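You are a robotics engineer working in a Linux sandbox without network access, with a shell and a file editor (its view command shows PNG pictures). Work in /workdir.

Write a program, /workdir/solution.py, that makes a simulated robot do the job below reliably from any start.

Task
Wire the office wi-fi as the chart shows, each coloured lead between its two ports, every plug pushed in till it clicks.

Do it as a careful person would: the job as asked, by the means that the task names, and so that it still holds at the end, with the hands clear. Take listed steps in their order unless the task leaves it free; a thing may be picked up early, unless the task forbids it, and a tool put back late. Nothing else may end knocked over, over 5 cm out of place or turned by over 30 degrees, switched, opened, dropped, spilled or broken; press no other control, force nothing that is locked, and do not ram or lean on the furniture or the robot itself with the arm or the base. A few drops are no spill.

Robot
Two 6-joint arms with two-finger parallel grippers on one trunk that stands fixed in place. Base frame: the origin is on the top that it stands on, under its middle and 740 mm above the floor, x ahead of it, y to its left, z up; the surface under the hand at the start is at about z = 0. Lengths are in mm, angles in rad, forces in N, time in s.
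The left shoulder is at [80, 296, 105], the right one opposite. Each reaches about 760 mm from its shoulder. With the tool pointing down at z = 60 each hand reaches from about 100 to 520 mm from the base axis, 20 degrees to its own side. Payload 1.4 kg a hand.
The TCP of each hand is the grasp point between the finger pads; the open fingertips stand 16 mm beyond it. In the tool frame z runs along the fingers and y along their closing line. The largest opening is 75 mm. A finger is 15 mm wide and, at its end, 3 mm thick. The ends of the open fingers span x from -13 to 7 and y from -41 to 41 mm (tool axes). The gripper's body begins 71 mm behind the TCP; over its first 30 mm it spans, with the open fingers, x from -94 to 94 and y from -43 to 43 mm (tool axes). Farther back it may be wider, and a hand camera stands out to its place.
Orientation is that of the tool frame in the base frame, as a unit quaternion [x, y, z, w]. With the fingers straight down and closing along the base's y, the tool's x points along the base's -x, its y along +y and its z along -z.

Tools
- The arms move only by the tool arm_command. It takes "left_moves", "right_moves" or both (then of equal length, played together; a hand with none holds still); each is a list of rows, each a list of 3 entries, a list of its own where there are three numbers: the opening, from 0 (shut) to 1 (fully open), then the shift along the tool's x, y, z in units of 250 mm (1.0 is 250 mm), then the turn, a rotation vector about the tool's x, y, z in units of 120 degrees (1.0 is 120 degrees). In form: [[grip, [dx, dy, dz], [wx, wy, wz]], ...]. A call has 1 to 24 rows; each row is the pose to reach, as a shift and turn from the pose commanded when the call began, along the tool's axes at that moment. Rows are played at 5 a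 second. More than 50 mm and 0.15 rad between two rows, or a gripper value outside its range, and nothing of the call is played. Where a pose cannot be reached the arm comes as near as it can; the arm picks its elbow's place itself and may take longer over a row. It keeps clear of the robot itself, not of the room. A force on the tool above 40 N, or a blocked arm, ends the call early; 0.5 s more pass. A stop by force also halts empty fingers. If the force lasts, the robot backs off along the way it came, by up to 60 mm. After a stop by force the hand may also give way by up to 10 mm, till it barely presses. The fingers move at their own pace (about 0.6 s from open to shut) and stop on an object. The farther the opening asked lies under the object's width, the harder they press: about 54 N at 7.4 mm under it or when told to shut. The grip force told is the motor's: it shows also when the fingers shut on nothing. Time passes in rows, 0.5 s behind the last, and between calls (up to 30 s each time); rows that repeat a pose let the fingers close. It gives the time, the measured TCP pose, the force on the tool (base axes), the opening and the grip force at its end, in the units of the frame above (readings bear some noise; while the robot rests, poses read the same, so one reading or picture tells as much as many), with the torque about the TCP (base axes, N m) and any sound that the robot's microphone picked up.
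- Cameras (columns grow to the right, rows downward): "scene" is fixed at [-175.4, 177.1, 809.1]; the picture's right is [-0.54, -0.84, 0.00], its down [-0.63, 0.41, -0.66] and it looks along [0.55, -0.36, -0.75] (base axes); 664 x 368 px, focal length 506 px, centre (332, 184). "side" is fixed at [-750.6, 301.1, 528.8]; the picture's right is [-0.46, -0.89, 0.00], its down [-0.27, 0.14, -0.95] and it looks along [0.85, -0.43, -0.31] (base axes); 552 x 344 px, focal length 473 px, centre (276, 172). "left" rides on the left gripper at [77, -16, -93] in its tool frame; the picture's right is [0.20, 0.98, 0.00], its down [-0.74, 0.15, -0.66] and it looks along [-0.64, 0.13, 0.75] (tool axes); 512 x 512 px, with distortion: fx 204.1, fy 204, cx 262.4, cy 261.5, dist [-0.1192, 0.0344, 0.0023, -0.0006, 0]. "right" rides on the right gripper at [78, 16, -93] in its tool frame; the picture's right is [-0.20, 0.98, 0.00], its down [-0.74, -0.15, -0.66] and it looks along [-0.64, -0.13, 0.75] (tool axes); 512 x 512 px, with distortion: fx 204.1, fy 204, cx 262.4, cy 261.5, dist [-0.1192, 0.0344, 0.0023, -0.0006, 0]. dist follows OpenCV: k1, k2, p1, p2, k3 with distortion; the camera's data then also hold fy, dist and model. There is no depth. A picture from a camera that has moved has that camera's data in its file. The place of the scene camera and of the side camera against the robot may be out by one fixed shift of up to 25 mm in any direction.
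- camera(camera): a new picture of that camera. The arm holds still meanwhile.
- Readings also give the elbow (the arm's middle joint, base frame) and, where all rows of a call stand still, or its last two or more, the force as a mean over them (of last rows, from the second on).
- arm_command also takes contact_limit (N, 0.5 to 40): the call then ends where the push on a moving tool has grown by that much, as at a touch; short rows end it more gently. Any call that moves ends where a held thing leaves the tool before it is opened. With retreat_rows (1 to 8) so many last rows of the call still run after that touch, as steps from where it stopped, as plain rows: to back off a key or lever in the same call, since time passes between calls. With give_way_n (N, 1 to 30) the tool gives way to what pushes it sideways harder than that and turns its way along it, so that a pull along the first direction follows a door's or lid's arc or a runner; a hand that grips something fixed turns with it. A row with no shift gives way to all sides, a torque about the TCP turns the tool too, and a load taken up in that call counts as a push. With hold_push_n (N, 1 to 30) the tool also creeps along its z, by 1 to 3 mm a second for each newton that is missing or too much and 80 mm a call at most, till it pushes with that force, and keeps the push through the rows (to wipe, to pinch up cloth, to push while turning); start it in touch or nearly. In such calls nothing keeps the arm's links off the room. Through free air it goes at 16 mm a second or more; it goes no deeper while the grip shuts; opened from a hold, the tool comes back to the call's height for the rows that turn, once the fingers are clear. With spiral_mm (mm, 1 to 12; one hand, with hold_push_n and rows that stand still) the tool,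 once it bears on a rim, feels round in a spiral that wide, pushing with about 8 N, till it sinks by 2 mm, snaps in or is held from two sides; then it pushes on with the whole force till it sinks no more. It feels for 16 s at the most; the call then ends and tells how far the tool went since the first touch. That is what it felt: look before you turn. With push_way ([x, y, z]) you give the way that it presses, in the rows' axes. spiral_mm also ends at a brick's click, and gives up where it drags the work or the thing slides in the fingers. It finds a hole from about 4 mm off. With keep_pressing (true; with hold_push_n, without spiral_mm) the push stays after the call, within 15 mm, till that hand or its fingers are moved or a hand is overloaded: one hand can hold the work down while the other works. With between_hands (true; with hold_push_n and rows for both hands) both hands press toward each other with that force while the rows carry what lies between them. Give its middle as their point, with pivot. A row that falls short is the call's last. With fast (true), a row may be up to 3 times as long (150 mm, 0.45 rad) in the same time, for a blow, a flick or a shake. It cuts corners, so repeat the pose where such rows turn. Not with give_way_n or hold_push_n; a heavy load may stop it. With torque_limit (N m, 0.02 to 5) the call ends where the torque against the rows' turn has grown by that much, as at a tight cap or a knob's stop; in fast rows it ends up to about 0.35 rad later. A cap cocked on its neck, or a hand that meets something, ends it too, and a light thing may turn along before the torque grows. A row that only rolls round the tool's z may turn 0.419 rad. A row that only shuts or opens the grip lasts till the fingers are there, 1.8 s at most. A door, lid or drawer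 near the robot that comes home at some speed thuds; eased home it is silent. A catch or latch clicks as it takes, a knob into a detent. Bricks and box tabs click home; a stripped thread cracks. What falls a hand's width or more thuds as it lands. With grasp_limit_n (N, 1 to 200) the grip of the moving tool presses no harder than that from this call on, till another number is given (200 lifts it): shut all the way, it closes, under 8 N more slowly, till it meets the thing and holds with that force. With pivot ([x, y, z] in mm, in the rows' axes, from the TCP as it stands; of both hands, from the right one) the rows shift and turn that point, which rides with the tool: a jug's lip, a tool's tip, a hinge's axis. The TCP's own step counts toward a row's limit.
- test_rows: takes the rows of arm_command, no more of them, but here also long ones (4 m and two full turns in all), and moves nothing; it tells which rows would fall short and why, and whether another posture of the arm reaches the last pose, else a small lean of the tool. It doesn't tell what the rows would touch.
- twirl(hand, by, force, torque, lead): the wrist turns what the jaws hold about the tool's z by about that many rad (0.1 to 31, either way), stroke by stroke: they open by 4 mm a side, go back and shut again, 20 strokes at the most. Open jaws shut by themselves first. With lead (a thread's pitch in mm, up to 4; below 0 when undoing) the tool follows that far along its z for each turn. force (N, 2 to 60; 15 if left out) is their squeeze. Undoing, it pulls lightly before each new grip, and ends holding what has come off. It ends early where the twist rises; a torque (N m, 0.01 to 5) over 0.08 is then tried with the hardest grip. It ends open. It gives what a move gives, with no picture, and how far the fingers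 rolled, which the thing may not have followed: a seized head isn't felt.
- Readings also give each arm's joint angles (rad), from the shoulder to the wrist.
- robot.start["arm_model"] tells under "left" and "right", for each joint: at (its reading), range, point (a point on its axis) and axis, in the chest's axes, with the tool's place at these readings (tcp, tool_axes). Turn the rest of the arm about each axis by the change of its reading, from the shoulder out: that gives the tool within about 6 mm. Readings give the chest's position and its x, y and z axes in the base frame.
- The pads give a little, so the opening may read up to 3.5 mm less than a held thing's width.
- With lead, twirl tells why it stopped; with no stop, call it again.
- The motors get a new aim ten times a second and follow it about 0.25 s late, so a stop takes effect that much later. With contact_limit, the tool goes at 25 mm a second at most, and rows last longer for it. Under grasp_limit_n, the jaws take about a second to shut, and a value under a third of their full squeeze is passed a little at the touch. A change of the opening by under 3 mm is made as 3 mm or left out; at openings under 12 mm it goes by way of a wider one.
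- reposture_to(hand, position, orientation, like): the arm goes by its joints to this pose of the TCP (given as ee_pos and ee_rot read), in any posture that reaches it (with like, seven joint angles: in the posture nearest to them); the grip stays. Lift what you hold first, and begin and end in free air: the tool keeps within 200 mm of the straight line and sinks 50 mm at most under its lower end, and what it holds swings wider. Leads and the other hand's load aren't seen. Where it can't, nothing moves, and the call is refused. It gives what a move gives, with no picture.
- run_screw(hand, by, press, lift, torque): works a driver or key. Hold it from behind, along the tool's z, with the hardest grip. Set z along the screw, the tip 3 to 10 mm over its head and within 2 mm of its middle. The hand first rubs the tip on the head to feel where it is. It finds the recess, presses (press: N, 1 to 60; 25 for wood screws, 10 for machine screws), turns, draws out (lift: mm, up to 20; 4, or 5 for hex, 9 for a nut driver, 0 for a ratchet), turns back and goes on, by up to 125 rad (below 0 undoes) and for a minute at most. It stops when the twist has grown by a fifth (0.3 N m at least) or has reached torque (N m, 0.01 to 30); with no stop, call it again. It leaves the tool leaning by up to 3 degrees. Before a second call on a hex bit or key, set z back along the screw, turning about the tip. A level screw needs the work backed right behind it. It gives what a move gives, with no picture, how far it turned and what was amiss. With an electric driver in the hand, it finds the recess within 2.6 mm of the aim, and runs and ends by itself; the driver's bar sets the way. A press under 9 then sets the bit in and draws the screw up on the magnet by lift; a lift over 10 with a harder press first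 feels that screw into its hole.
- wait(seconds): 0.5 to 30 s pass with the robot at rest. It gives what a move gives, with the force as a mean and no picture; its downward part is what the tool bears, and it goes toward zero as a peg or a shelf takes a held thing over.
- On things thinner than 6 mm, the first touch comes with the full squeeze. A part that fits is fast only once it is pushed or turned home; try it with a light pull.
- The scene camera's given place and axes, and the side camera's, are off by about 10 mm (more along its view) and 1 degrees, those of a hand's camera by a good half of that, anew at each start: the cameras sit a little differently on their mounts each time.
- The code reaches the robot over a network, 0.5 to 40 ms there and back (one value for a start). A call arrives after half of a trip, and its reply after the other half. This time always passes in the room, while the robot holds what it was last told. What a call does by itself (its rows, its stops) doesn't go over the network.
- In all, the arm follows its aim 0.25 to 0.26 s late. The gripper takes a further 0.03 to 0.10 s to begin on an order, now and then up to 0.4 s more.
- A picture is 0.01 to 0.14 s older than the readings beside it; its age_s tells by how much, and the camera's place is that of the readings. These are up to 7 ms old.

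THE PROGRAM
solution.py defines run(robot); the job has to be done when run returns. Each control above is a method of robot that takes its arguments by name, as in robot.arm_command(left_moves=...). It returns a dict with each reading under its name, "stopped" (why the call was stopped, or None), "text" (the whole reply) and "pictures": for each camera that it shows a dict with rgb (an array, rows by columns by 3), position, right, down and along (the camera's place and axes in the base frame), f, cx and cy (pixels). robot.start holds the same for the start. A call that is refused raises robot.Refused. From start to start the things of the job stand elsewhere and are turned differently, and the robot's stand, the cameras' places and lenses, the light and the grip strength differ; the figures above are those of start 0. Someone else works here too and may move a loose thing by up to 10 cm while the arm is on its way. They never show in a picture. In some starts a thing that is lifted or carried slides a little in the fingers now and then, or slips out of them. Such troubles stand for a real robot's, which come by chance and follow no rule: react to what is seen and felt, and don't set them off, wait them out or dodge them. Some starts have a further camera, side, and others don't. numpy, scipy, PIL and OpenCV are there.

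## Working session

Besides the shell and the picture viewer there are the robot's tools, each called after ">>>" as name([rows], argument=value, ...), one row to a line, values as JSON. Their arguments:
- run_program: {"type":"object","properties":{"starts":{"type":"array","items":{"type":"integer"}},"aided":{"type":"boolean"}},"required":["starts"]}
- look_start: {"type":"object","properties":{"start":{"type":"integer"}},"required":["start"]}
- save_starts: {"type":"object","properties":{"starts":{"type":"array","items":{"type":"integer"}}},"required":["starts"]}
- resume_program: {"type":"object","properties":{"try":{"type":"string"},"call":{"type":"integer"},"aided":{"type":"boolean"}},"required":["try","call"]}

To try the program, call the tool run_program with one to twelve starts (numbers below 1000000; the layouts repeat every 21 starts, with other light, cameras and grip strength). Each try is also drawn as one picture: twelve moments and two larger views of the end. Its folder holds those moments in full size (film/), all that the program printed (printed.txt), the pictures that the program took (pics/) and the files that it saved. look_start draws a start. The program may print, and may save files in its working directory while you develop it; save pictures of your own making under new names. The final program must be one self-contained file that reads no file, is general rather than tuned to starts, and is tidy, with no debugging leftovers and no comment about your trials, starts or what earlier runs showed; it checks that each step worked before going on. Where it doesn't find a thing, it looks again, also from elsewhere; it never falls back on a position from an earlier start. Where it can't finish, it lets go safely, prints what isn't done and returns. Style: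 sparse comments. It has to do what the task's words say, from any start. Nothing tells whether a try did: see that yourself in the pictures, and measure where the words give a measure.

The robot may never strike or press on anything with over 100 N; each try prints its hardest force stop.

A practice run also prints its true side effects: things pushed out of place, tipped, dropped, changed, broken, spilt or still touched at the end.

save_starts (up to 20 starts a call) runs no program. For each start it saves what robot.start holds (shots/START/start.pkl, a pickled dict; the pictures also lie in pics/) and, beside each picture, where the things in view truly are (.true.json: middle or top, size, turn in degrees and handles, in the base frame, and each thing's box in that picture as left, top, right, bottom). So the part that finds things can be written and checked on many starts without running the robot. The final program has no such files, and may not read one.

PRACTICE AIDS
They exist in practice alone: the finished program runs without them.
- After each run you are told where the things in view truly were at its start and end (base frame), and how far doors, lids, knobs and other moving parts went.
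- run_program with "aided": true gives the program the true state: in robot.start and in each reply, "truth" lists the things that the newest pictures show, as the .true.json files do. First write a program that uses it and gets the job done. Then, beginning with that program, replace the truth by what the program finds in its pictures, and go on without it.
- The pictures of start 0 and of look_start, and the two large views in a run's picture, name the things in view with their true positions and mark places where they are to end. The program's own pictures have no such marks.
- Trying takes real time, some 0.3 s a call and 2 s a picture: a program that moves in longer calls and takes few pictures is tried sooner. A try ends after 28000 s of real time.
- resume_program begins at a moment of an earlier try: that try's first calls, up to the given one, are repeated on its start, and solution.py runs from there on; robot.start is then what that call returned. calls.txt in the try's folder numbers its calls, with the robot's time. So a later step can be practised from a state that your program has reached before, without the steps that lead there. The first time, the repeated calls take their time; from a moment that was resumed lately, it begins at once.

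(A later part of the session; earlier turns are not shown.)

```bash
cd /workdir; cat src/e_plug.py
```

```text
# ---------------------------------------------------------------- plugs

HALF_BODY = 13.0
BOOT_END = -25.0


def ring(x, r):
    a = np.arange(12) * np.pi / 6
    return np.c_[np.full(12, x), r * np.cos(a), r * np.sin(a)]


class Shape:
    """A plug in its own frame: the origin is the body's middle, x points to the tip, z is up when it is plugged in."""

    def __init__(self, barrel):
        self.barrel = barrel
        self.half_width, self.tip, bevel = (6.0, 23.0, 1.3) if barrel else (7.0, 26.0, 0.8)
        half = np.array([HALF_BODY, self.half_width, 6.0])
        self.body = np.vstack([cuboid(-1, 1, 1, 1) * (half - bevel * (1 - axis)) for axis in np.eye(3)])
        self.boot = np.vstack([ring(-HALF_BODY, 4.6), ring(BOOT_END, 2.7 if barrel else 3.0)])
        self.cord = np.vstack([ring(BOOT_END, 3.6), ring(BOOT_END - 14, 8.0)])
        self.nose = np.vstack([ring(HALF_BODY, 2.75), ring(self.tip, 2.75)]) if barrel else cuboid(HALF_BODY, self.tip, 5.85, 4)


SHAPES = {colour: Shape(colour == 'red') for colour in CHART}
TINT_RANGE = {'red': (0.0, 0.29), 'yellow': (0.08, 0.24), 'green': (-0.03, 0.14), 'blue': (-0.03, 0.2)}


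def excess(rgb, colour):
    r, g, b = np.moveaxis(rgb, -1, 0)
    if colour == 'red':
        return r - g - np.abs(g - b)
    if colour == 'yellow':
        return np.minimum(r, g) - b
    return g - np.maximum(r, b) if colour == 'green' else b - np.maximum(r, g)


def tint(view, colour):
    """How much of each pixel has a lead's colour, from 0 to 1."""
    if colour not in view.maps:
        rgb = cv2.GaussianBlur(view.rgb, (0, 0), 0.6)
        none, full = TINT_RANGE[colour]
        view.maps[colour] = np.clip((excess(rgb, colour) / (rgb.sum(2) + 20) - none) / (full - none), 0, 1)
    return view.maps[colour]


def foreign(view):
    """How unlike the desk's top each pixel is in hue, from 0 to 1."""
    if 'foreign' not in view.maps:
        rgb = cv2.GaussianBlur(view.rgb, (0, 0), 0.8)
        x, y = np.meshgrid(np.arange(-300, 380, 6), np.arange(-280, -10, 6))
        seen = np.stack([view.values(rgb[..., k], np.dstack([x, y, 0 * x])).ravel() for k in range(3)], 1)
        seen = seen[np.isfinite(seen[:, 0])]
        top = np.median(seen, axis=0) + 1e-3 if len(seen) else np.ones(3)
        total = rgb.sum(2, keepdims=True)
        distance = norm(rgb - total * top / top.sum(), axis=2) / (total[..., 0] + 30)
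        view.maps['foreign'] = np.clip((distance - 0.035) / 0.035, 0, 1).astype(np.float32)
    return view.maps['foreign']


def outline_bodies(colour, P):
    shape = SHAPES[colour]
    return [apply(P, part) for part in (shape.body, shape.boot, shape.nose)]


class Surround:
    """How surely something other than a plug itself lies on, or hangs over, each place of the desk round it."""
    RES, HALF, LEVEL = 1.25, 220, 3.0

    def __init__(self, views, colour, P):
        self.corner = P[:2, 3] - self.HALF
        self.x, self.y = np.meshgrid(*(self.corner[:, None] + np.arange(0, 2 * self.HALF, self.RES)))
        points = np.dstack([self.x, self.y, self.LEVEL + 0 * self.x])
        own = outline_bodies(colour, P) + [apply(P, np.vstack([ring(BOOT_END, 2), ring(BOOT_END - 8, 2)]))]
        masks = [grow(view.lens.fill(own, view.C), 3) for view in views]
        self.map = np.fmin.reduce([view.values(foreign(view), points, mask) for view, mask in zip(views, masks)]).astype(np.float32)
        if len(views) > 1:
            leads = [np.nan_to_num(view.values(np.max([tint(view, c) for c in CHART], 0), points, mask)) for view, mask in zip(views, masks)]
            lies = cv2.dilate(np.min(leads, 0), np.ones((3, 3)))
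            for z in range(9, 40, 6):
                layer = np.min([self.raised(np.maximum(lead - lies, 0), view.C[:3, 3], z) for view, lead in zip(views, leads)], 0)
                self.map = np.where(layer > 0.3, np.fmax(self.map, layer * (1 - z / 80)), self.map).astype(np.float32)
        self.soft = cv2.GaussianBlur(np.nan_to_num(self.map), (0, 0), 1.0 / self.RES)

    def raised(self, image, eye, z):
        """A map of the desk's level, redrawn as if what it shows were z high."""
        k = (eye[2] - self.LEVEL) / (eye[2] - z)
        warp = np.c_[k * np.eye(2), (1 - k) * (eye[:2] - self.corner) / self.RES]
        return cv2.warpAffine(image, warp, image.shape[::-1], flags=cv2.INTER_LINEAR | cv2.WARP_INVERSE_MAP)

    def at(self, image, points):
        return sample(image, (points[..., :2] - self.corner) / self.RES)

    def crowding(self, points):
        values = self.at(self.soft, points)
        return 1.3 * max(values.max() - 0.15, 0) + 2 * values.mean()


def follow_cord(views, colour, P):
    """Places to pinch the cord behind a lying plug, in its frame and by their station, as far as it shows on the desk."""
    at, places, gaps, turns = lying(P) @ shift(BOOT_END, 0, 3 - LYING_Z), {}, 0, np.arange(-30, 31, 3)
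    for k, station in enumerate(np.arange(BOOT_END - 8, -150, -8)):
        points = np.array([apply(at @ heading((0, 0, 0), turn), [(-d, 0, 0) for d in (4, 7, 10, 13, 16)]) for turn in turns])
        seen = np.fmin.reduce([view.values(tint(view, colour), points) for view in views])
        scores = cv2.GaussianBlur(np.nan_to_num(seen, nan=0.3).mean(1, keepdims=True), (1, 5), 0)[:, 0] - np.abs(turns) / 200
        gaps = 0 if scores.max() > 0.35 else gaps + 1
        if gaps > 2:
            break
        at = at @ heading((0, 0, 0), 0 if gaps else turns[scores.argmax()]) @ shift(-8, 0, 0)
        if not gaps and k % 2:
            places[station] = inv(lying(P)) @ at
    return places


def lies_across(views, upper, lower):
    """Whether one lead shows over another: it has that one's colour on both sides."""
    x, y = np.meshgrid(np.arange(-420, 420.0), np.arange(-340, 0.0))
    steps = [np.round(d * np.array([np.cos(a), np.sin(a)])).astype(int) for d in (4.5, 7) for a in np.arange(12) * np.pi / 12]
    area = 0
    for view in views:
        top, under = (np.nan_to_num(view.values(tint(view, colour), np.dstack([x, y, 4 + 0 * x]))) for colour in (upper, lower))
        flanked = np.max([np.minimum(np.roll(under, step, (0, 1)), np.roll(under, -step, (0, 1))) for step in steps], 0)
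        area += (np.minimum(top, flanked) - under > 0.4).sum()
    note('across', area)  #D
    return area > 20 * len(views)


def round_about(centre, radii, angles, z):
    r, a = np.meshgrid(radii, np.radians(angles))
    return np.dstack([centre[0] + r * np.cos(a), centre[1] + r * np.sin(a), z + 0 * r])


def find_foot(views, guess, radius):
    """The middle of a round foot, from the part of its rim that faces each camera."""
    def contrast(centre):
        total = 0
        for view, image in zip(views, images):
            facing = np.degrees(np.arctan2(*(view.C[:2, 3] - centre)[::-1]))
            rim = round_about(centre, radius + np.array([-5, -2, 2, 5]), facing + np.arange(-72, 73, 4), 0)
            total += np.nansum(view.values(image, rim) @ [1, 1, -1, -1])
        return total

    images = [foreign(view) * (1 - np.max([tint(view, colour) for colour in CHART], 0)) for view in views]
    return max((guess[:2] + d for d in product(range(-24, 25, 2), repeat=2)), key=contrast)


def lies_against(views, colour, foot, radius):
    """Whether a lead shows at the side of a round foot, at the same place in all the pictures."""
    side = np.vstack([round_about(foot, radius + np.arange(0, 6), np.arange(-100, 121, 2), z) for z in range(2, 40, 3)])
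    seen = np.array([view.values(tint(view, colour), side) for view in views])
    note('  against', colour, len(views), (np.nan_to_num(np.fmin.reduce(seen)) > 0.5).sum(0), (np.nan_to_num(seen.min(0)) > 0.5).sum(0))  #D
    return (np.nan_to_num(seen.min(0)) > 0.5).sum() > 2


def way_out(views, colour, foot):
    """Where a cord leaves a foot toward the free desk: the pose that a plug on it would have, or None."""
    angles = np.arange(-80, 56)
    points = round_about(foot, [92, 95, 98], angles, 3)
    seen = np.nan_to_num(np.fmin.reduce([view.values(tint(view, colour), points) for view in views])).mean(1)
    k = seen.argmax()
    return lying(heading(points[k, 1], angles[k] + 180) @ shift(-BOOT_END, 0, 0)) if seen[k] > 0.3 else None


class Patch:
    """The part of a picture round a plug, to be compared with drawings of that plug."""

    def __init__(self, view, colour, pose, border=10):
        self.view, self.colour, self.shape = view, colour, SHAPES[colour]
        lens = view.lens
        uv = lens.project(apply(pose, np.vstack([self.shape.body, self.shape.boot])), view.C)
        self.corner = np.maximum(uv.min(0).astype(int) - border, 0)
        x1, y1 = np.minimum(uv.max(0).astype(int) + border + 2, [lens.w, lens.h])
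        self.usable = lens.inside(uv).mean() > 0.7 and min(x1 - self.corner[0], y1 - self.corner[1]) > 6
        if not self.usable:
            return
        region = np.s_[self.corner[1]:y1, self.corner[0]:x1]
        self.seen, self.clear = tint(view, colour)[region], 1.0 - grow(view.hidden[region], 1)
        for other in CHART:
            if other != colour:
                self.clear = self.clear * np.where(grow(tint(view, other)[region] > 0.6, 1), 0.15, 1)
        drawn = self.draw(pose)
        self.usable = (drawn * self.clear).sum() > 0.3 * drawn.sum() > 6

    def paint(self, pose, parts):
        canvas = np.zeros(np.array(self.seen.shape) * 4, np.uint8)
        for points, value in parts:
            polygon = (self.view.lens.outline(apply(pose, points), self.view.C) - self.corner + 0.5) * 4 - 0.5
            cv2.fillPoly(canvas, [np.round(np.clip(polygon, -3000, 3000) * 16).astype(np.int32)], value, shift=4)
        return cv2.resize(canvas, self.seen.shape[::-1], interpolation=cv2.INTER_AREA).astype(np.float32) / 255

    def draw(self, pose, blur=1.0):
        parts = [(self.shape.body, 255), (self.shape.boot, 255)]
        if (inv(pose) @ self.view.C)[0, 3] > HALF_BODY:
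            parts.append((self.shape.nose, 0))
        return cv2.GaussianBlur(self.paint(pose, parts), (0, 0), blur)

    def weights(self, pose, drawn, band):
        return grow(drawn > 0.5, band) * self.clear * ((self.paint(pose, [(self.shape.cord, 255)]) < 0.5) | (drawn > 0.9))

    def mismatch(self, pose):
        """The share of the plug's area that is wrong, in it or close round it."""
        drawn = self.draw(pose)
        w = self.weights(pose, drawn, max(2, round(np.sqrt(drawn.sum()) / 8)))
        error = np.maximum(np.abs(self.seen - drawn) - 0.2, 0) / 0.8
        return (w * error * np.where(self.seen > drawn, 0.7, 1)).sum() / max((w * drawn).sum(), 1)

    def doubt(self, pose):
        """The mismatch, and more where no cord leaves the boot or no bare nose stands before the body."""
        view, own = self.view, tint(self.view, self.colour)
        body = view.lens.fill([apply(pose, self.shape.body)], view.C)
        back, across = np.meshgrid(np.arange(2, 18, 2.0), np.linspace(-1, 1, 11))
        tail = apply(pose, np.dstack([BOOT_END - back, across * (1.5 + 0.45 * back), -0.15 * back]))
        cord = np.minimum(1.5 * np.fmax.reduce(view.values(own, tail, body)), 1)
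        tip = apply(pose, [(self.shape.tip - x, y, 1.5) for x in (2, 4, 6) for y in (-1.5, 0, 1.5)])
        nose = view.values(foreign(view), tip, body) * (1 - view.values(own, tip, body))
        return self.mismatch(pose) + 0.1 * (1 - np.nan_to_num(cord, nan=0.5).mean()) + 0.06 * (1 - np.nan_to_num(nose, nan=0.5).mean())


def fit_plug(patches, pose, expected, spread, blurs=(2.5, 2.5, 1.6, 1.6, 1.0, 1.0, 1.0)):
    """Refines a plug's pose; `expected` gives the pose that is likely (within `spread`) for a pose."""
    steps = (0.4, 0.4, 0.4, 0.04, 0.03, 0.03)
    for blur in blurs:
        H = np.diag(spread ** -2.0)
        g = H @ log6(inv(expected(pose)) @ pose)
        for patch in patches:
            extra = np.sqrt(blur * blur - 0.99)
            seen = cv2.GaussianBlur(patch.seen * patch.clear, (0, 0), extra) / (cv2.GaussianBlur(patch.clear, (0, 0), extra) + 1e-3)
            drawn = patch.draw(pose, blur)
            J = np.stack([(patch.draw(pose @ se3(d), blur) - patch.draw(pose @ se3(-d), blur)).ravel() / (2 * d.sum())
                          for d in np.diag(steps)], -1)
            r = (drawn - seen).ravel()
            w = patch.weights(pose, drawn, round(2 * blur)).ravel() / (0.2 ** 2 + r * r)
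            H, g = H + J.T @ (J * w[:, None]) / 2, g + J.T @ (w * r) / 2
        step = -np.linalg.solve(H, g)
        pose = pose @ se3(step * min(1.3, 4 / max(norm(step[:3]), 15 * norm(step[3:]), 1e-6)))
    return pose


LYING_SPREAD = np.array([30, 30, 1.2, 0.03, 0.06, 1.0])
LYING_Z = 6.1


def lying(pose):
    """The nearest pose flat on the desk."""
    return heading((*pose[:2, 3], LYING_Z), yaw_of(pose))


def find_plugs(view, colour):
    """The loose plugs of a colour that a picture shows on the desk: (doubt, pose), best first."""
    reach = min(2.6 * view.C[2, 3] + 60, 330)
    x, y = np.meshgrid(view.C[0, 3] + np.arange(-reach, reach, 1.25), np.arange(min(view.C[1, 3] - reach, -50), 70, 1.25))
    flat = sample(np.clip(2 * tint(view, colour) - 0.5, 0, 1) * (1 - view.hidden), view.lens.project(np.dstack([x, y, 7 + 0 * x]), view.C))
    disc = cv2.getStructuringElement(cv2.MORPH_ELLIPSE, (11, 11)).astype(np.float32)
    solid = cv2.filter2D(flat, -1, disc / disc.sum())
    solid = (solid > 0.72) * (solid + 0.5 * cv2.GaussianBlur(flat, (0, 0), 7)) * (np.hypot(x - view.C[0, 3], y - view.C[1, 3]) < reach)
    found = []
    for _ in range(5):
        k = np.unravel_index(solid.argmax(), solid.shape)
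        if solid[k] <= 0:
            break
        solid[np.hypot(x - x[k], y - y[k]) < 9] = 0
        starts = [heading((x[k], y[k], LYING_Z), yaw) @ shift(along, 0, 0) for yaw in range(0, 360, 20) for along in (-4, 4)]
        wide = Patch(view, colour, starts[0], round(32 * view.lens.f[0] / norm(starts[0][:3, 3] - view.C[:3, 3])))
        if not wide.usable:
            continue
        starts.sort(key=wide.mismatch)
        fits = []
        for pose in (starts[0], next(s for s in starts if abs(wrap(yaw_of(s) - yaw_of(starts[0]))) > 130)):
            patch = Patch(view, colour, pose, 14)
            if patch.usable:
                pose = fit_plug([patch], pose, lying, LYING_SPREAD * [1, 1, 0.3, 0.3, 0.3, 1], (3.5, 2.5, 2.5, 1.6, 1.6))
                pose = fit_plug([patch], pose, lying, LYING_SPREAD, (1.0, 1.0, 1.0))
                fits.append((patch.doubt(pose), pose))
        doubt, pose = min(fits, key=first, default=(1, None))
        if doubt < 0.24 and all(norm(pose[:2, 3] - other[:2, 3]) > 10 for _, other in found):
            found.append((doubt, pose))
            local = apply(inv(pose), np.dstack([x, y, 6 + 0 * x]))
            solid[(np.abs(local[..., 0] + 4) < 24) & (np.abs(local[..., 1]) < 9)] = 0
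    return sorted(found, key=first)[:2]


def rim(points, eye, spacing=1.6):
    """Points along the outline of a convex body as seen from the eye, and the outline's direction there."""
    ahead = points.mean(0) - eye
    right = np.cross(ahead, np.eye(3)[np.abs(ahead).argmin()])
    c = (points - eye) @ np.array([right, np.cross(ahead, right), ahead]).T
    corners = points[cv2.convexHull((c[:, :2] / c[:, 2:]).astype(np.float32), returnPoints=False)[:, 0]]
    at, along = [np.zeros((0, 3))], [np.zeros((0, 3))]
    for a, b in zip(corners, np.roll(corners, -1, 0)):
        n = int(norm(b - a) / spacing)
        if n > 2:
            at.append(a + (b - a) * np.linspace(0, 1, n + 1)[1:-1, None])
            along.append(np.tile((b - a) / norm(b - a), (n - 1, 1)))
    return np.vstack(at), np.vstack(along)


def plug_edges(view, colour, pose, reach):
    """Points on a plug's outline, the pixels where its colour ends near them, the inward normals and weights."""
    lens, C, shape, eye = view.lens, view.C, SHAPES[colour], (inv(pose) @ view.C)[:3, 3]
    covered = grow(view.hidden | np.any([tint(view, other) > 0.6 for other in CHART if other != colour], 0), 1)
    parts = []
    for part, others in ((shape.body, [shape.boot, shape.cord] + [shape.nose] * int(eye[0] > HALF_BODY)), (shape.boot, [shape.body])):
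        points, along = rim(part, eye)
        at = lens.project(apply(pose, points), C)
        d = lens.project(apply(pose, points + 0.1 * along), C) - at
        normals = np.c_[-d[:, 1], d[:, 0]] / norm(d, axis=1)[:, None]
        normals *= np.sign(((lens.project(apply(pose, part.mean(0)), C) - at) * normals).sum(1))[:, None]
        blind = covered | lens.fill([apply(pose, p) for p in others], C)
        free = lens.inside(at, 6) & (sample(blind, at - 2 * normals) == 0) & (sample(blind, at) == 0)
        parts.append((points[free], at[free], normals[free]))
    points, at, normals = map(np.vstack, zip(*parts))
    image = cv2.GaussianBlur(excess(view.rgb, colour), (0, 0), 0.7)
    offset, rise = find_edges(image, at, normals, reach)
    at = at + offset[:, None] * normals
    alone = sample(image, at - 2.5 * normals) < 0.4 * sample(image, at + 2.5 * normals)
    return points, at, normals, np.clip(rise / 12, 0, 1) ** 2 * alone * (np.abs(offset) < reach - 0.3)


def trace_plug(views, colour, pose):
    """Fits a lying plug to its edges. Each picture may be shifted a little, and all edges blurred in or out."""
    n = 7 + 2 * len(views)
    prior, extra = np.r_[30, 30, 2.0, 0.04, 0.2, 1.0, 0.3, [0.7] * (n - 7)] ** -2.0, np.zeros(n - 6)
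    for reach in (3, 2, 2):
        edges = [plug_edges(view, colour, pose, reach) for view in views]
        for _ in range(3):
            H, g = np.diag(prior), prior * np.r_[log6(inv(lying(pose)) @ pose), extra]
            for k, (view, (points, at, normals, weight)) in enumerate(zip(views, edges)):
                J = np.zeros((len(points), n))
                r, J[:, :6] = jacobian(lambda v: ((view.lens.project(apply(pose @ se3(v), points), view.C) - at) * normals).sum(1), 6)
                J[:, 6], J[:, 7 + 2 * k:9 + 2 * k] = 1, normals
                r = r + J[:, 6:] @ extra
                w = weight / (0.35 ** 2 + r * r) / 2
                H, g = H + J.T @ (J * w[:, None]), g + J.T @ (w * r)
            step = -np.linalg.solve(H, g)
            pose, extra = pose @ se3(step[:6]), extra + step[6:]
    return pose


def refit(views, colour, pose):
    """A lying plug's pose from several pictures, and its doubt in each of them; nan where it can't be seen."""
    patches = [Patch(view, colour, pose, 12) for view in views]
    usable = [patch for patch in patches if patch.usable]
    if usable:
        pose = fit_plug(usable, pose, lying, LYING_SPREAD * [1, 1, len(usable), 1, len(usable), 1])
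    doubts = np.array([patch.doubt(pose) if patch.usable else np.nan for patch in patches])
    sharp = [view for view, doubt in zip(views, doubts) if doubt < 0.5]
    return trace_plug(sharp, colour, pose) if sharp else pose, doubts


def confirm_plugs(views, colour, sightings):
    """Those of the sighted plugs that the pictures agree on, best first."""
    tried, fits = [], []
    for P in sightings:
        if all(norm(P[:2, 3] - Q[:2, 3]) > 5 or abs(wrap(yaw_of(P) - yaw_of(Q))) > 25 for Q in tried):
            tried.append(P)
            pose, doubts = refit(views, colour, P)
            doubts = np.nan_to_num(doubts, nan=0.3)
            fits.append(((doubts.min() + doubts.mean()) / 2, pose))
    plugs = []
    for doubt, P in sorted(fits, key=first):
        note('  confirm', round(float(doubt), 2), P[:3, 3], Rotation.from_matrix(P[:3, :3]).as_euler('ZYX', degrees=True))  #D
        if doubt < 0.28 and all(norm(P[:2, 3] - Q[:2, 3]) > 10 for Q in plugs):
            plugs.append(P)
    return plugs[:2]


def held_slip(view, colour, P):
    """How a plug has slid and swung between the pads, from its front, heel and ridge; in its own frame."""
    rgb, half, (none, full) = cv2.GaussianBlur(view.rgb, (0, 0), 0.8), SHAPES[colour].half_width, TINT_RANGE[colour]
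    hue = np.maximum(excess(rgb, colour) / (rgb.sum(2) + 30) - 0.7 * max(none, 0), 0) / full
    light = np.log(rgb.max(2) + 10)
    rise, pitch = np.meshgrid(np.arange(-6, 6.1, 0.25), np.arange(-24, 24.1))
    cos, sin = np.cos(np.radians(pitch))[..., None], np.sin(np.radians(pitch))[..., None]

    def line(image, x, across, z):
        points = np.stack(np.broadcast_arrays(x * cos + z * sin, across, z * cos - x * sin + rise[..., None]), -1)
        uv = view.lens.project(apply(P, points), view.C)
        return sample(image, uv.reshape(len(rise), -1, 2)).reshape(uv.shape[:-1]).mean(-1)

    def border(x, across, z):
        inner = np.min([line(hue, x, across, z - np.sign(z) * d) for d in (0.9, 2.2, 3.5)], 0)
        return np.maximum(inner - line(hue, x, across, z + np.sign(z) * 0.9), 0) / (inner + 0.15)

    middle, end = np.linspace(-3, 3, 5), HALF_BODY - 0.4
    front = border(end, middle, 6)
    heel = np.maximum(*(border(-end, side * (half - np.array([1.2, 1.8, 2.4])), -6) for side in (-1, 1)))
    ridge = np.tanh(2.5 * np.maximum(line(light, 0.4 - end, middle, 5.4) - line(light, 0.4 - end, middle, 7.2), 0))
    edges = front + heel + 0.7 * ridge
    k = np.unravel_index((edges - (rise / 12) ** 2 - (pitch / 46) ** 2).argmax(), rise.shape)
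    size = (rise[k] + 0.3) ** 2 + (pitch[k] / 2.2) ** 2
    trust = (edges[k] > 1.0) * size / (size + 1)
    note('  slip', rise[k], pitch[k], 'edges', round(float(edges[k]), 2))  #D
    return heading((0, 0, trust * (rise[k] + 0.3)), 0, trust * pitch[k])


def standing_out(view, colour, S):
    """How far a plug stands out from its seat: inf if there is none in the port, None if the picture doesn't tell."""
    patch = Patch(view, colour, S @ shift(-5, 0, 0), 22)
    if not patch.usable:
        return None
    mismatch, out = min((patch.mismatch(S @ shift(-out, y, z)), out) for out in range(-1, 13) for y in (-1, 0, 1) for z in (-1.5, 0))
    note('  standing out', colour, out, round(float(mismatch), 2))  #D
    return out if mismatch < 0.4 else np.inf
```

```bash
cd /workdir; cat src/g_grip.py; cat src/z_dev.py
```

```text
# ---------------------------------------------------------------- choosing grips and places

TIP_HEIGHT = 1.7
PORT_LEANS, LEAST_LEAN, MOST_LEAN = (33, 38, 29, 41), 21, 47
# A laid plug lines up with so much of its cord, but for a share of the twist that it was given.
LEG, KEPT_TWIST = 160.0, 0.35


def seat(port, tilt=0.0):
    """The pose of a plug that is home in this port."""
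    return heading((PORTS[port][0], -HALF_BODY, PORT_Z), 90, 0, tilt)


class Grip:
    """A way to take a lying plug, `station` along it or its cord; with a direct one it goes straight to its port."""

    def __init__(self, station=-2, lean=0, turn=0, tilt=0, opening=24, aside=0, direct=False, place=None):
        self.station, self.lean, self.turn, self.tilt, self.opening, self.aside, self.direct = station, lean, turn, tilt, opening, aside, direct
        self.on_cord = place is not None
        self.place = place if self.on_cord else shift(station, 0, 0)
        self.bearing = station, lean, turn, tilt

    @property
    def pose(self):
        """The tool in the plug's frame, with its lowest fingertip just over the desk."""
        G, depth = pose_of((0, 0, 0, self.turn, self.lean, self.tilt)), 2.6 if self.on_cord else LYING_Z - TIP_HEIGHT
        tips = apply(G, np.vstack([finger(side, self.opening)[4:6] for side in (-1, 1)]))
        return self.place @ shift(-tips[:, 0].mean(), self.aside - tips[:, 1].mean(), -tips[:, 2].min() - depth) @ G

    def at(self, P):
        T = P @ self.pose
        tips = apply(T, np.vstack([finger(side, self.opening)[4:6] for side in (-1, 1)]))
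        return shift(0, 0, max((not self.on_cord) * (TIP_HEIGHT - 0.5) - tips[:, 2].min(), 0)) @ T

    def rolled(self, tilt):
        return Grip(self.station, self.lean, self.turn, tilt, 22 + abs(self.turn) / 2.2, 0, self.direct)

    def held(self, P, T):
        """The tool in the frame of a plug that lay at P, once the pads have turned it square and drawn it to their middle."""
        A = P @ self.place
        y = T[:3, 1] * np.sign(T[:3, 1] @ A[:3, 1])
        z = np.cross(A[:3, 0], y) / norm(np.cross(A[:3, 0], y))
        point = np.r_[A[:2, 3], max(A[2, 3], (not self.on_cord) * (LYING_Z + 4.5 * abs(y[2])))]
        return self.place @ inv(frame(np.c_[np.cross(y, z), y, z], point + y * (y @ (T[:3, 3] - point)))) @ T

    def footprint(self):
        """Points of the desk, in the plug's frame, that the fingers come down on or sweep over."""
        x, y = np.meshgrid(np.arange(-9, 9.1, 1.5), np.arange(-self.opening / 2 - 4, self.opening / 2 + 4.1, 1.0))
        points = apply(heading((0, self.aside, 0), self.turn), np.c_[x.ravel(), y.ravel(), 0 * x.ravel()])
        return apply(self.place, points[np.abs(points[:, 1]) > (5.5 if self.on_cord else 3)])


def plan_seat(hand, port, G):
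    """The room left to the hand, and the plug's seat; a round plug is rolled to keep the hand off the mast."""
    options = []
    for tilt in (0, 15, 25, 35, 45) if PORTS[port][4] else (0,):
        S = seat(port, tilt)
        poses = [S @ G, S @ shift(-32, 0, 0) @ G, hand.eased(S @ LEAVING @ G)]
        joints = [hand.solve(T, 0.03) for T in poses]
        if all(q is not None for q in joints):
            options.append((min(10, 40 * (joints[0][2] - 0.6), *map(hand.post_clearance, poses)), S))
    return max(options, key=first, default=(-np.inf, None))


def port_leans(hand, port):
    """The leans of a grip with which the hand gets to this port."""
    rooms = [plan_seat(hand, port, Grip(lean=lean).pose)[0] for lean in PORT_LEANS]
    return [lean for lean, room in zip(PORT_LEANS, rooms) if room >= max(rooms) - 3][:3]


def grip_options(leans, cord):
    """Grips with their cost: the square one on the body first, then those that only serve to lay the plug elsewhere."""
    jaws = [(28, 0, 0.0), (22, 0, 0.04), (22, 2, 0.08), (22, -2, 0.08), (18.5, 0, 0.12)]
    options = [(cost + abs(turn) / 80 + 0.02 * k + abs(tilt) / 40, Grip(-2, lean, turn, tilt, opening + abs(turn) / 2.2, aside, True))
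               for k, lean in enumerate(leans) for turn in range(-24, 25, 8) for tilt in (0, -10, 10) for opening, aside, cost in jaws]
    stations = [(0, 0.4, jaws, None), (19, 0.55, jaws, None), (-20, 0.6, jaws + [(15, 0, 0.15)], None)]
    stations += [(station, 0.62 - station / 400, [(22, 0, 0.0), (14, 0, 0.06)], place) for station, place in cord.items()]
    for station, effort, openings, place in stations:
        for turn, lean in ((180, -15), (180, 0), (180, 20), (0, 0), (0, -15), (0, 20), (0, 35)):
            options += [(effort + cost + abs(lean) / 800 + abs(tilt) / 60, Grip(station, lean, turn, tilt, opening, aside, place=place))
                        for tilt in (0, -10, 10, -20, 20) for opening, aside, cost in openings
                        if opening * abs(tilt) < (400 if place is None else 150)]
    return options


def choose_grip(hand, surround, P, options, penalty):
    """The cheapest grip that is in reach, with its cost; what lies where the fingers go adds to that."""
    P, steep, crowding, costs, reachable = lying(P), abs(P[2, 0]) > 0.2, {}, [], {}
    for cost, grip in options:
        key = grip.station, grip.turn % 180, grip.opening, grip.aside
        if key not in crowding:
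            crowding[key] = surround.crowding(apply(P, grip.footprint()))
        costs.append((cost + crowding[key] + 0.7 * (steep and grip.direct) + penalty(grip), grip))
    for cost, grip in sorted(costs, key=first):
        T = P @ grip.pose
        if reachable.get(grip.bearing, True) and min(hand.clearance(T, grip.opening), hand.clearance(HOVER @ T, grip.opening)) > 3:
            reachable[grip.bearing] = hand.solve(T) is not None and hand.solve(HOVER @ T, 0.03) is not None and hand.gets_to(T, grip.opening)
            if reachable[grip.bearing]:
                return cost, grip
    return np.inf, None


def choose_spot(hand, surround, P, G, lean, extra):
    """A free place to lay a held plug so that a direct grip reaches it once its cord has sprung back."""
    x, y, taken = surround.x, surround.y, np.nan_to_num(surround.map, nan=0.1)
    local = apply(inv(lying(P)), np.dstack([x, y, 0 * x]))
    taken[(local[..., 0] > -90) & (local[..., 0] < 30) & (np.abs(local[..., 1]) < 10)] = 0
    taken[(y > -32) | (y < -300) | (np.abs(x - 30) > 330)] = 1
    taken = cv2.GaussianBlur(taken, (0, 0), 9 / surround.RES)

    def covered(middles, yaws):
        ahead = np.c_[np.cos(np.radians(yaws)), np.sin(np.radians(yaws))]
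        return sum(w * surround.at(taken, middles + ahead * d) for d, w in ((26, 0.7), (12, 1), (0, 1.5), (-15, 1))), ahead

    dx, dy, twist = (a.ravel() for a in np.meshgrid(np.arange(-150, 151, 15), np.arange(-150, 151, 15), np.arange(-75, 76, 15)))
    spots = P[:2, 3] + np.c_[dx, dy]
    leg = spots - apply(lying(P), (-LEG, 0, 0))[:2]
    along, stretch, azimuth = np.degrees(np.arctan2(leg[:, 1], leg[:, 0])), norm(leg, axis=1) - LEG, hand.azimuth(spots)
    laid, rests = along + twist, along + KEPT_TWIST * twist
    crowding, ahead = covered(spots, laid)
    ends = spots + 0.4 * np.c_[ahead[:, 1], -ahead[:, 0]] * (laid - rests)[:, None]
    swing = wrap(rests - azimuth)
    costs = (crowding + 2 * covered(ends, rests)[0] + np.hypot(dx, dy) / 400 + np.maximum(-stretch, 0) / 80
             + np.abs(twist) / 400 + np.maximum(np.abs(swing) - 85, 0) / 30 + extra(spots))
    costs[np.abs(wrap(laid - azimuth + numbers_of(G)[3])) > 150] = np.inf
    direct = Grip(lean=lean).pose
    for k in np.argsort(costs)[:600]:
        Q = heading((*spots[k], LYING_Z), laid[k])
        later = heading((*ends[k], LYING_Z), azimuth[k] + np.clip(swing[k], -90, 90)) @ direct
        if (np.isfinite(costs[k]) and hand.fits(Q @ G, 26, 8) and hand.fits(HOVER @ Q @ G, 26, 8, 0.03)
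                and hand.fits(later, 28, 8) and hand.fits(HOVER @ later, 28, 8) and hand.gets_to(Q @ G, 26)):
            note('  spot', spots[k], 'yaw', round(laid[k]), 'swing', round(swing[k]), 'rests', round(rests[k]), 'cost', round(costs[k], 2))  #D
            return Q
    return None


def viewpoints(hand, spot, earlier=None):
    """Poses from which the camera looks down on a spot, best first; if there is an earlier view, from another side."""
    azimuth, options = hand.azimuth(spot), []
    for yaw, lean, z in product(azimuth + np.arange(-90, 91, 15), (0, 10, 20, 32, 42), (75, 95, 120)):
        T = tool_pose((0, 0, z), yaw, lean)
        eye, axes = apply(T, hand.calibration.mount[:3, 3]), heading((0, 0, 0), yaw)[:3, :3]
        for ahead, aside in product((lean + 8, lean + 22), (-15, 15)):
            ray = axes @ [np.tan(np.radians(ahead)), np.tan(np.radians(aside)), -1]
            place = np.r_[spot - eye[2] * ray[:2], eye[2]]
            cost = eye[2] * norm(ray) / 110 + abs(ahead - 20) / 80 + abs(wrap(yaw - 90)) / 200 + abs(wrap(yaw - azimuth)) / 250
            cost += 0.5 * (lean > 40)
            cost += np.clip(place[1] + 15, 0, 40) / 20
            if earlier is None:
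                cost += (lean + 22 - ahead) / 40
            else:
                other = np.r_[spot, 0] - earlier.C[:3, 3]
                parallax = ray / norm(ray) - other / norm(other)
                cost += 2 * max(0.45 - abs(parallax[0]), 0) + 3 * max(0.45 - norm(parallax), 0) + norm(place - earlier.C[:3, 3]) / 600
            options.append((cost, shift(*(place - eye)) @ T))
    return (T for _, T in sorted(options, key=first) if hand.fits(T, VIEWING_OPENING, 12, 0.075))
import pickle, time, os
np.set_printoptions(suppress=True, precision=2, linewidth=250)
LOG, KEPT, NOTES = [], [], open('notes.txt', 'w')
def note(*a):
    print(f'[{len(LOG)}]', *a, file=NOTES, flush=True)
def keep(view, job):
    d = {k: v for k, v in vars(view).items() if k not in ('lens', 'grey', 'maps', 'hand', 'hidden', 'rgb')}
    d['png'] = cv2.imencode('.png', view.rgb.astype(np.uint8))[1]; d['call'] = len(LOG)
    if job:
        d['hidden'] = np.packbits(view.hidden); d['held'] = job.held and (job.held.colour, job.held.G); d['mount'] = job.hand.calibration.mount; d['seated'] = dict(job.seated)
        d['base'] = job.hand.base; d['truth'] = LOG[-1][2].get('truth')
        note('    view', len(KEPT), 'marks', len(view.points), 'tool', numbers_of(view.tool), 'res', job.hand.residue)
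    KEPT.append(d)
def save(job):
    cal = job.hand.calibration
    pickle.dump((LOG, cal.__dict__ | {'views': None, 'chain': cal.chain.__dict__, 'lens': None, 'decals': None}, KEPT, None), open('log.pkl', 'wb'))
    note('cpu', time.process_time())
class Spy:
    def __init__(s, robot):
        s.robot, s.start, s.Refused = robot, robot.start, robot.Refused
    def __getattr__(s, name):
        def call(**kw):
            r = getattr(s.robot, name)(**kw)
            if name == 'test_rows':
                note('        test', len(kw['right_moves']), r['text'][:130])
                return r
            LOG.append((name, kw, {k: r[k] for k in r if k != 'pictures'}))
            if name != 'camera':
                extra = [l[:150] for l in r['text'].split('\n') if l and not l.startswith(('left_', 'right_', 'chest', 'clock', 'right joints', 'left joints', 'stops so far'))]
                note('       ', name[:3], len(kw.get('right_moves', [])), 't', r.get('clock'), 'w', r.get('right_width'), *extra)
            return r
        return call
def guarded(job):
    try:
        job.work()
        job.attempt(job.park)
    except Exception:
        import traceback
        note('CRASH', traceback.format_exc())
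        raise
    finally:
        save(job)
```

```bash
cd /workdir; cat src/f_arm.py
```

```text
# ---------------------------------------------------------------- the arm

FULL_OPENING, VIEWING_OPENING = 75.0, 60.0
FULL_SQUEEZE, LIGHT_SQUEEZE = 200, 2


def pose_of(v):
    """The tool's pose for (x, y, z, yaw, lean, tilt); tilt rolls it about the level line that it leans along."""
    return heading(v[:3], v[3], 0, v[5]) @ heading((0, 0, 0), 0, 180.0 - v[4])


def numbers_of(T):
    closing = T[:3, 1]
    lean = np.degrees(np.arctan2(-T[2, 0], -T[2, 2]))
    return np.r_[T[:3, 3], np.degrees(np.arctan2(-closing[0], closing[1])), lean, np.degrees(np.arcsin(closing[2]))]


class Setback(Exception):
    """A step that didn't work out."""


class Arm:
    """Plays paths on the right arm, and keeps track of its command and of the play in its joints."""

    def __init__(self, robot):
        self.robot, self.chain, self.lens = robot, Chain(robot.start), Lens(robot.start['pictures']['right'])
        self.slack, self.opening = np.zeros(6), FULL_OPENING
        self.clicked = self.popped = False
        self.read(robot.start)
        self.aim = self.pose

    def read(self, reply):
        self.pose = frame(Rotation.from_quat(reply['right_ee_rot']).as_matrix(), reply['right_ee_pos'])
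        self.joints, self.width = list(reply['right_joint angles']), reply['right_width']
        self.q = np.array(self.joints)[self.chain.used]
        sounds = str(reply.get('heard', ''))
        self.clicked |= 'snap' in sounds or 'click' in sounds
        self.popped |= 'pop' in sounds

    def encoded(self, path, openings):
        steps = [log6(inv(self.aim) @ T) for T in path]
        return [[width / FULL_OPENING, (d[:3] / 250).tolist(), (d[3:] / np.radians(120)).tolist()] for width, d in zip(openings, steps)]

    def short_rows(self, path, opening):
        """The numbers of those rows of a path that the robot would cut short; nothing moves."""
        try:
            text = self.robot.test_rows(right_moves=self.encoded(path, [opening] * len(path)))['text']
        except self.robot.Refused:
            return []
        found = re.search(r'fall short: rows? ([\d, ]+)', text)
        return [int(k) for k in re.findall(r'\d+', found[1])] if found else []

    def play(self, path, opening=None, since=0, **settings):
        """Moves through poses as the arm reads them, with the new opening from that row on; true if it got to the end."""
        openings = [self.opening if opening is None or k < since else opening for k in range(len(path))]
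        for begin in range(0, len(path), 24):
            part = path[begin:begin + 24]
            try:
                reply = self.robot.arm_command(right_moves=self.encoded(part, openings[begin:]), **settings)
            except self.robot.Refused as refusal:
                raise Setback(f'a move was refused: {refusal}') from refusal
            before = self.q
            self.read(reply)
            arrived = not reply['stopped'] and 'out of reach' not in reply['text']
            earlier = self.chain.ik(part[-3], self.q) if arrived and len(part) > 3 else None
            for q in [self.q] if earlier is None else [earlier, self.q]:
                self.slack = np.clip(self.slack + (q - before) / (2 * PLAY + 0.001), -1, 1)
                before = q
            self.aim, self.opening = part[-1], openings[begin + len(part) - 1 if arrived else begin]
            if not arrived:
                self.aim = self.pose
                self.regain()
                return False
        return True

    def regain(self):
        """Stops, and the robot's guard of its own body, change the command; this sets it to where the arm stands."""
        pose = self.pose
        with suppress(self.robot.Refused):
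            self.read(self.robot.reposture_to(hand='right', position=pose[:3, 3].tolist(), like=self.joints,
                                              orientation=Rotation.from_matrix(pose[:3, :3]).as_quat().tolist()))
            self.aim = pose
        if self.aim is not pose:  #D
            note('REFUSED regain')  #D

    def rows(self, poses, step=40.0):
        """A path through these poses in steps that the arm takes."""
        path = [self.aim]
        for T in poses:
            start, d = path[-1], log6(inv(path[-1]) @ T)
            n = int(np.ceil(max(norm(d[:3]) / step, norm(d[3:]) / 0.14, 1e-3)))
            path += [start @ se3(d * k / n) for k in range(1, n + 1)]
        return path[1:]

    def joint_line(self, a, b, step):
        marks = [self.chain.fk(a + (b - a) * u) for u in np.linspace(0, 1, 6)]
        steps = [log6(inv(A) @ B) for A, B in zip(marks, marks[1:])]
        n = int(np.ceil(5 * max(max(norm(d[:3]) / step, norm(d[3:]) / 0.135) for d in steps) - 0.01))
        return [a + (b - a) * k / n for k in range(1, n + 1)]

    def aimed_joints(self):
        q = self.chain.ik(self.aim, self.q)
        return self.q if q is None else q

    def picture(self):
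        return View(self.lens, self.robot.camera(camera='right')['pictures']['right'], self.q, self.slack, self.width)


# Where the arm looks for the row of boxes: x, y, z, yaw and lean in the base frame.
SURVEY = [(445, -346, 150, 45, 35), (325, -311, 160, 20, 15), (304, -191, 130, 70, 35), (212, -184, 160, 45, 10), (184, -71, 140, 40, 35)]


def survey(arm):
    """Looks along the desk until the row of boxes is found; the calibration, or None."""
    def go(v):
        T = tool_pose(v[:3], *v[3:])
        q = arm.chain.ik(T, arm.chain.seed(T))
        if q is not None:
            arm.play(arm.rows(map(arm.chain.fk, arm.joint_line(arm.aimed_joints(), q, 40)), 48))

    go((330, -300, 170, 10, 20))
    arm.regain()
    for change in ((0, 0, 0, 0, 0), (-25, -25, 0, 10, 5), (10, 10, 25, -12, 0)):
        views, mounts = [], []
        for v in SURVEY:
            go(np.add(v, change))
            views.append(arm.picture())
            mounts.append(inv(arm.pose) @ views[-1].read)
        nominal = mounts[0] @ se3(np.mean([log6(inv(mounts[0]) @ M) for M in mounts], 0))
        calibration = Calibration(arm.chain, arm.lens, nominal)
        if calibration.acquire(views):
            return calibration
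        go((270, -240, 190, 40, 15))
    return None


# ---------------------------------------------------------------- moving over the desk

# Balls (x, y, z, radius) round the gripper's body, the wrist and the camera, in the tool frame.
HAND_BALLS = np.array([(x, y, -86, 17) for x in (-78, -42, -6) for y in (-28, 0, 28)]
                      + [(-44, 0, -125, 40), (-44, 0, -170, 40), (25, 10, -112, 18), (55, 14, -112, 18), (77, 16, -93, 19)], float)
FINGER_POINTS = np.array([(x, y, 16.5 - up) for up in np.arange(0, 79, 6.0) for thick in [min(3.2 + 0.323 * up, 25)]
                          for x, y in [(x, thick) for x in np.linspace(-7 - 0.93 * up, 6 + up / 40, 2 + int(up / 7))]
                          + [(-7 - 0.93 * up, y) for y in np.arange(0, thick, 7)]])
# Upright cylinders (x, y, radius, top) in the base frame: the mast's foot and the arm's own.
POSTS = np.array([(0, 0, 50, 42), (0, 0, 40, 70), (0, 0, 27, 100), (-10, 0, 24, 140), (-30, 0, 28, 200), (60, -300, 64, 160)], float)
ANTENNAS, CHART_STAND = (140, 40, 0, 260, 100, 165), (-330, 110, 0, 330, 400, 340)
JOINT_GIVE = 1 / np.array([80, 80, 80, 10, 10, 10])
CENTRED = np.zeros(6)
HOVER, LEAVING = shift(0, 0, 32), shift(-8, 0, 30)


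class Hand:
    """Moves the hand in the desk frame, clear of what stands there."""

    def __init__(self, arm, calibration):
        self.arm, self.chain, self.calibration = arm, arm.chain, calibration
        self.blocks = [(x - half, 0, 0, x + half, depth, BOX_HEIGHT) for x, half, depth in BOXES] + [ANTENNAS, CHART_STAND]
        self.load, self.residue = np.zeros((0, 3)), np.zeros(3)

    @property
    def pose(self):
        return shift(*self.residue) @ self.calibration.correction(self.arm.q, self.arm.slack) @ self.arm.pose

    @property
    def base(self):
        return se3(self.calibration.theta) @ self.calibration.base

    def azimuth(self, p):
        d = np.asarray(p)[..., :2] - apply(self.base, self.chain.points[0])[:2]
        return np.degrees(np.arctan2(d[..., 1], d[..., 0]))

    def place(self, q):
        return shift(*self.residue) @ self.calibration.correction(q, CENTRED) @ self.chain.fk(q)

    def solve(self, T, margin=0.05):
        """The joint angles that bring the tool to T, or None."""
        q = self.chain.seed(inv(self.base) @ T)
        for allowance in (0.15, 0.0):
            q = self.chain.ik(self.chain.fk(q) @ inv(self.place(q)) @ T, q)
            if q is None or self.chain.margin(q) < margin - allowance:
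                return None
        return q

    def needed(self, T):
        q = self.solve(T, -0.02)
        if q is None:
            raise Setback('a pose is out of reach')
        return q

    def eased(self, T):
        """T, leaning further if the arm would be stretched too far."""
        return next((E for E in (T @ heading((0, 0, 0), 0, -lean) for lean in (0, 3, 6, 9)) if self.solve(E, 0.04) is not None), T)

    def post_clearance(self, T):
        P = apply(inv(self.base) @ T, HAND_BALLS[:, :3])[:, None]
        out = np.stack([norm(P[..., :2] - POSTS[:, :2], axis=2) - POSTS[:, 2], P[..., 2] - POSTS[:, 3]])
        own = norm(apply(inv(self.base), T[:3, 3])[:2] - POSTS[-1, :2]) - 2 * POSTS[-1, 2]
        return min(own, (norm(np.maximum(out, 0), axis=0) + np.minimum(out.max(0), 0) - HAND_BALLS[:, 3:]).min())

    def clearance(self, T, opening):
        fingers = np.vstack([FINGER_POINTS * [1, side, 1] + [0, side * opening / 2, 0] for side in (-1, 1)] + [self.load])
        P = apply(T, np.vstack([HAND_BALLS[:, :3], fingers]))
        radius, blocks = np.r_[HAND_BALLS[:, 3], np.zeros(len(fingers))], np.array(self.blocks, float)
        out = np.maximum(blocks[:, :3] - P[:, None], P[:, None] - blocks[:, 3:])
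        gaps = (norm(np.maximum(out, 0), axis=2) + np.minimum(out.max(2), 0)).min(1) - radius
        return min(gaps.min(), (P[:, 2] - radius)[radius > 0].min(), self.post_clearance(T))

    def fits(self, T, opening, room, margin=0.05):
        return self.clearance(T, opening) >= room and self.solve(T, margin) is not None

    def raised(self, q, height):
        T = self.place(q)
        if T[2, 3] > height - 2:
            return q
        up = self.solve(shift(0, 0, height - T[2, 3]) @ T, min(0.02, self.chain.margin(q) - 0.01))
        if up is not None:
            return up
        M, points, axes = self.chain.links(q)
        return q + np.eye(6)[1] * (height - T[2, 3]) / np.cross(axes[1], M[:3, 3] - points[1])[2]

    def routes(self, start, goal, floor, step):
        middle = (self.place(start)[:3, 3] + self.place(goal)[:3, 3]) / 2
        for height in floor + np.array([0, 25, 55, 95]):
            a, b = self.raised(start, height), self.raised(goal, height)
            via = self.solve(tool_pose((np.clip(middle[0], -170, 170), -100, height + 5), 80, 25))
            for knots in [[a, b]] + [[a, via, b]] * (via is not None):
                across = [q for u, v in zip(knots, knots[1:]) for q in self.arm.joint_line(u, v, step)]
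                if all(self.place(q)[2, 3] > floor - 12 for q in across):
                    yield self.arm.joint_line(start, a, 20) + across + self.arm.joint_line(b, goal, 20)

    def permitted(self, path, ends, opening):
        """Whether the robot's guard of its own body lets a path pass; a setback if it bars the poses at its end."""
        if min(self.post_clearance(self.place(q)) for q in path + ends) > 45:
            return True
        joints = path[::1 + len(path) // 18] + ends
        short = self.arm.short_rows([self.chain.fk(q) for q in joints], opening)
        if short and short[-1] > len(joints) - len(ends):
            raise Setback("the hand would meet the robot's body")
        return not short

    def way(self, poses, opening, floor):
        """A free path in the joints to the first of these poses, at least `floor` high; the others must be permitted too."""
        start, ends = self.arm.aimed_joints(), list(map(self.needed, poses))
        width = min(opening, self.arm.width)

        def room(q):
            return self.clearance(self.place(q), width)

        if room(ends[0]) < 0:
            raise Setback('no room for the hand')
        wanted, tried = min(12, room(start), room(ends[0])) - 2, []
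        for path in self.routes(start, ends[0], floor, 25 if self.arm.opening == 0 else 40):
            spare = min(map(room, path), default=wanted) - wanted
            if spare > -6 and self.permitted(path, ends, opening):
                tried.append((spare, path or ends[:1]))
                if spare >= 0:
                    break
        if not tried:
            raise Setback('no free way')
        return max(tried, key=first)[1]

    def gets_to(self, T, opening):
        """Whether there is a way to the place over T, and down to it with some play."""
        try:
            self.way([HOVER @ T] + [shift(x, y, -2) @ T for x, y in product((-3, 3), repeat=2)], opening, 55)
            return True
        except Setback as setback:  #D
            note('  barred', numbers_of(T), setback)  #D
            return False  #D
        except Setback:
            return False

    def travel(self, T, opening=None, floor=70):
        """Goes to T; the fingers close at the start or open at the end."""
        arm = self.arm
        path = arm.rows(map(self.chain.fk, self.way([T], opening or arm.width, floor)), 48)
        note('  travel', numbers_of(T))  #D
        self.residue = np.zeros(3)
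        opens = opening is not None and opening > arm.width + 2
        if not (arm.play(path + path[-1:], opening, len(path) - 1) if opens else arm.play(path, opening)):
            raise Setback('the arm was stopped on its way')
        if norm(arm.pose[:3, 3] - arm.aim[:3, 3]) > 5.5:
            note('  OFF', log6(inv(self.arm.aim) @ self.arm.pose))  #D
            arm.regain()
            arm.play(arm.rows(path[-1:]))

    def move(self, *poses, step=12.0, opening=None):
        """Goes through the poses in straight lines."""
        if not self.arm.play(self.arm.rows([self.chain.fk(self.needed(T)) for T in poses], step), opening):
            raise Setback('the arm was stopped')

    def reach(self, T, *before):
        """Goes to T and makes up for what the joints' friction holds back; how far off it stays."""
        self.move(*before, T, step=8)
        extra = np.zeros(3)
        for _ in range(2):
            miss = self.pose[:3, 3] - T[:3, 3]
            if not 1.3 < norm(miss) < 7:
                break
            extra = np.clip(extra - miss, -4, 4)
            self.move(shift(*extra) @ T)
        return norm(self.pose[:3, 3] - T[:3, 3])

    def grip(self, opening, squeeze=FULL_SQUEEZE):
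        self.arm.play([self.arm.aim] * 2, opening, grasp_limit_n=squeeze)

    def pushing(self, T, point, force):
        """The command that keeps the tool at T while it pushes with this force at that point."""
        q = self.needed(T)
        M, points, axes = self.chain.links(q)
        back = M @ inv(T)
        torque = np.cross(axes, apply(back, point) - points) @ (back[:3, :3] @ force) / 1000
        theta = self.calibration.theta
        return self.chain.fk(q + torque * (JOINT_GIVE + theta[SAG]) + theta[SLACK] * np.tanh(torque / 0.2))

    def look(self, bodies):
        view = self.arm.picture()
        self.calibration.add(view, bodies)
        self.residue = self.residue + 0.8 * (view.tool[:3, 3] - self.pose[:3, 3])
        return view
```

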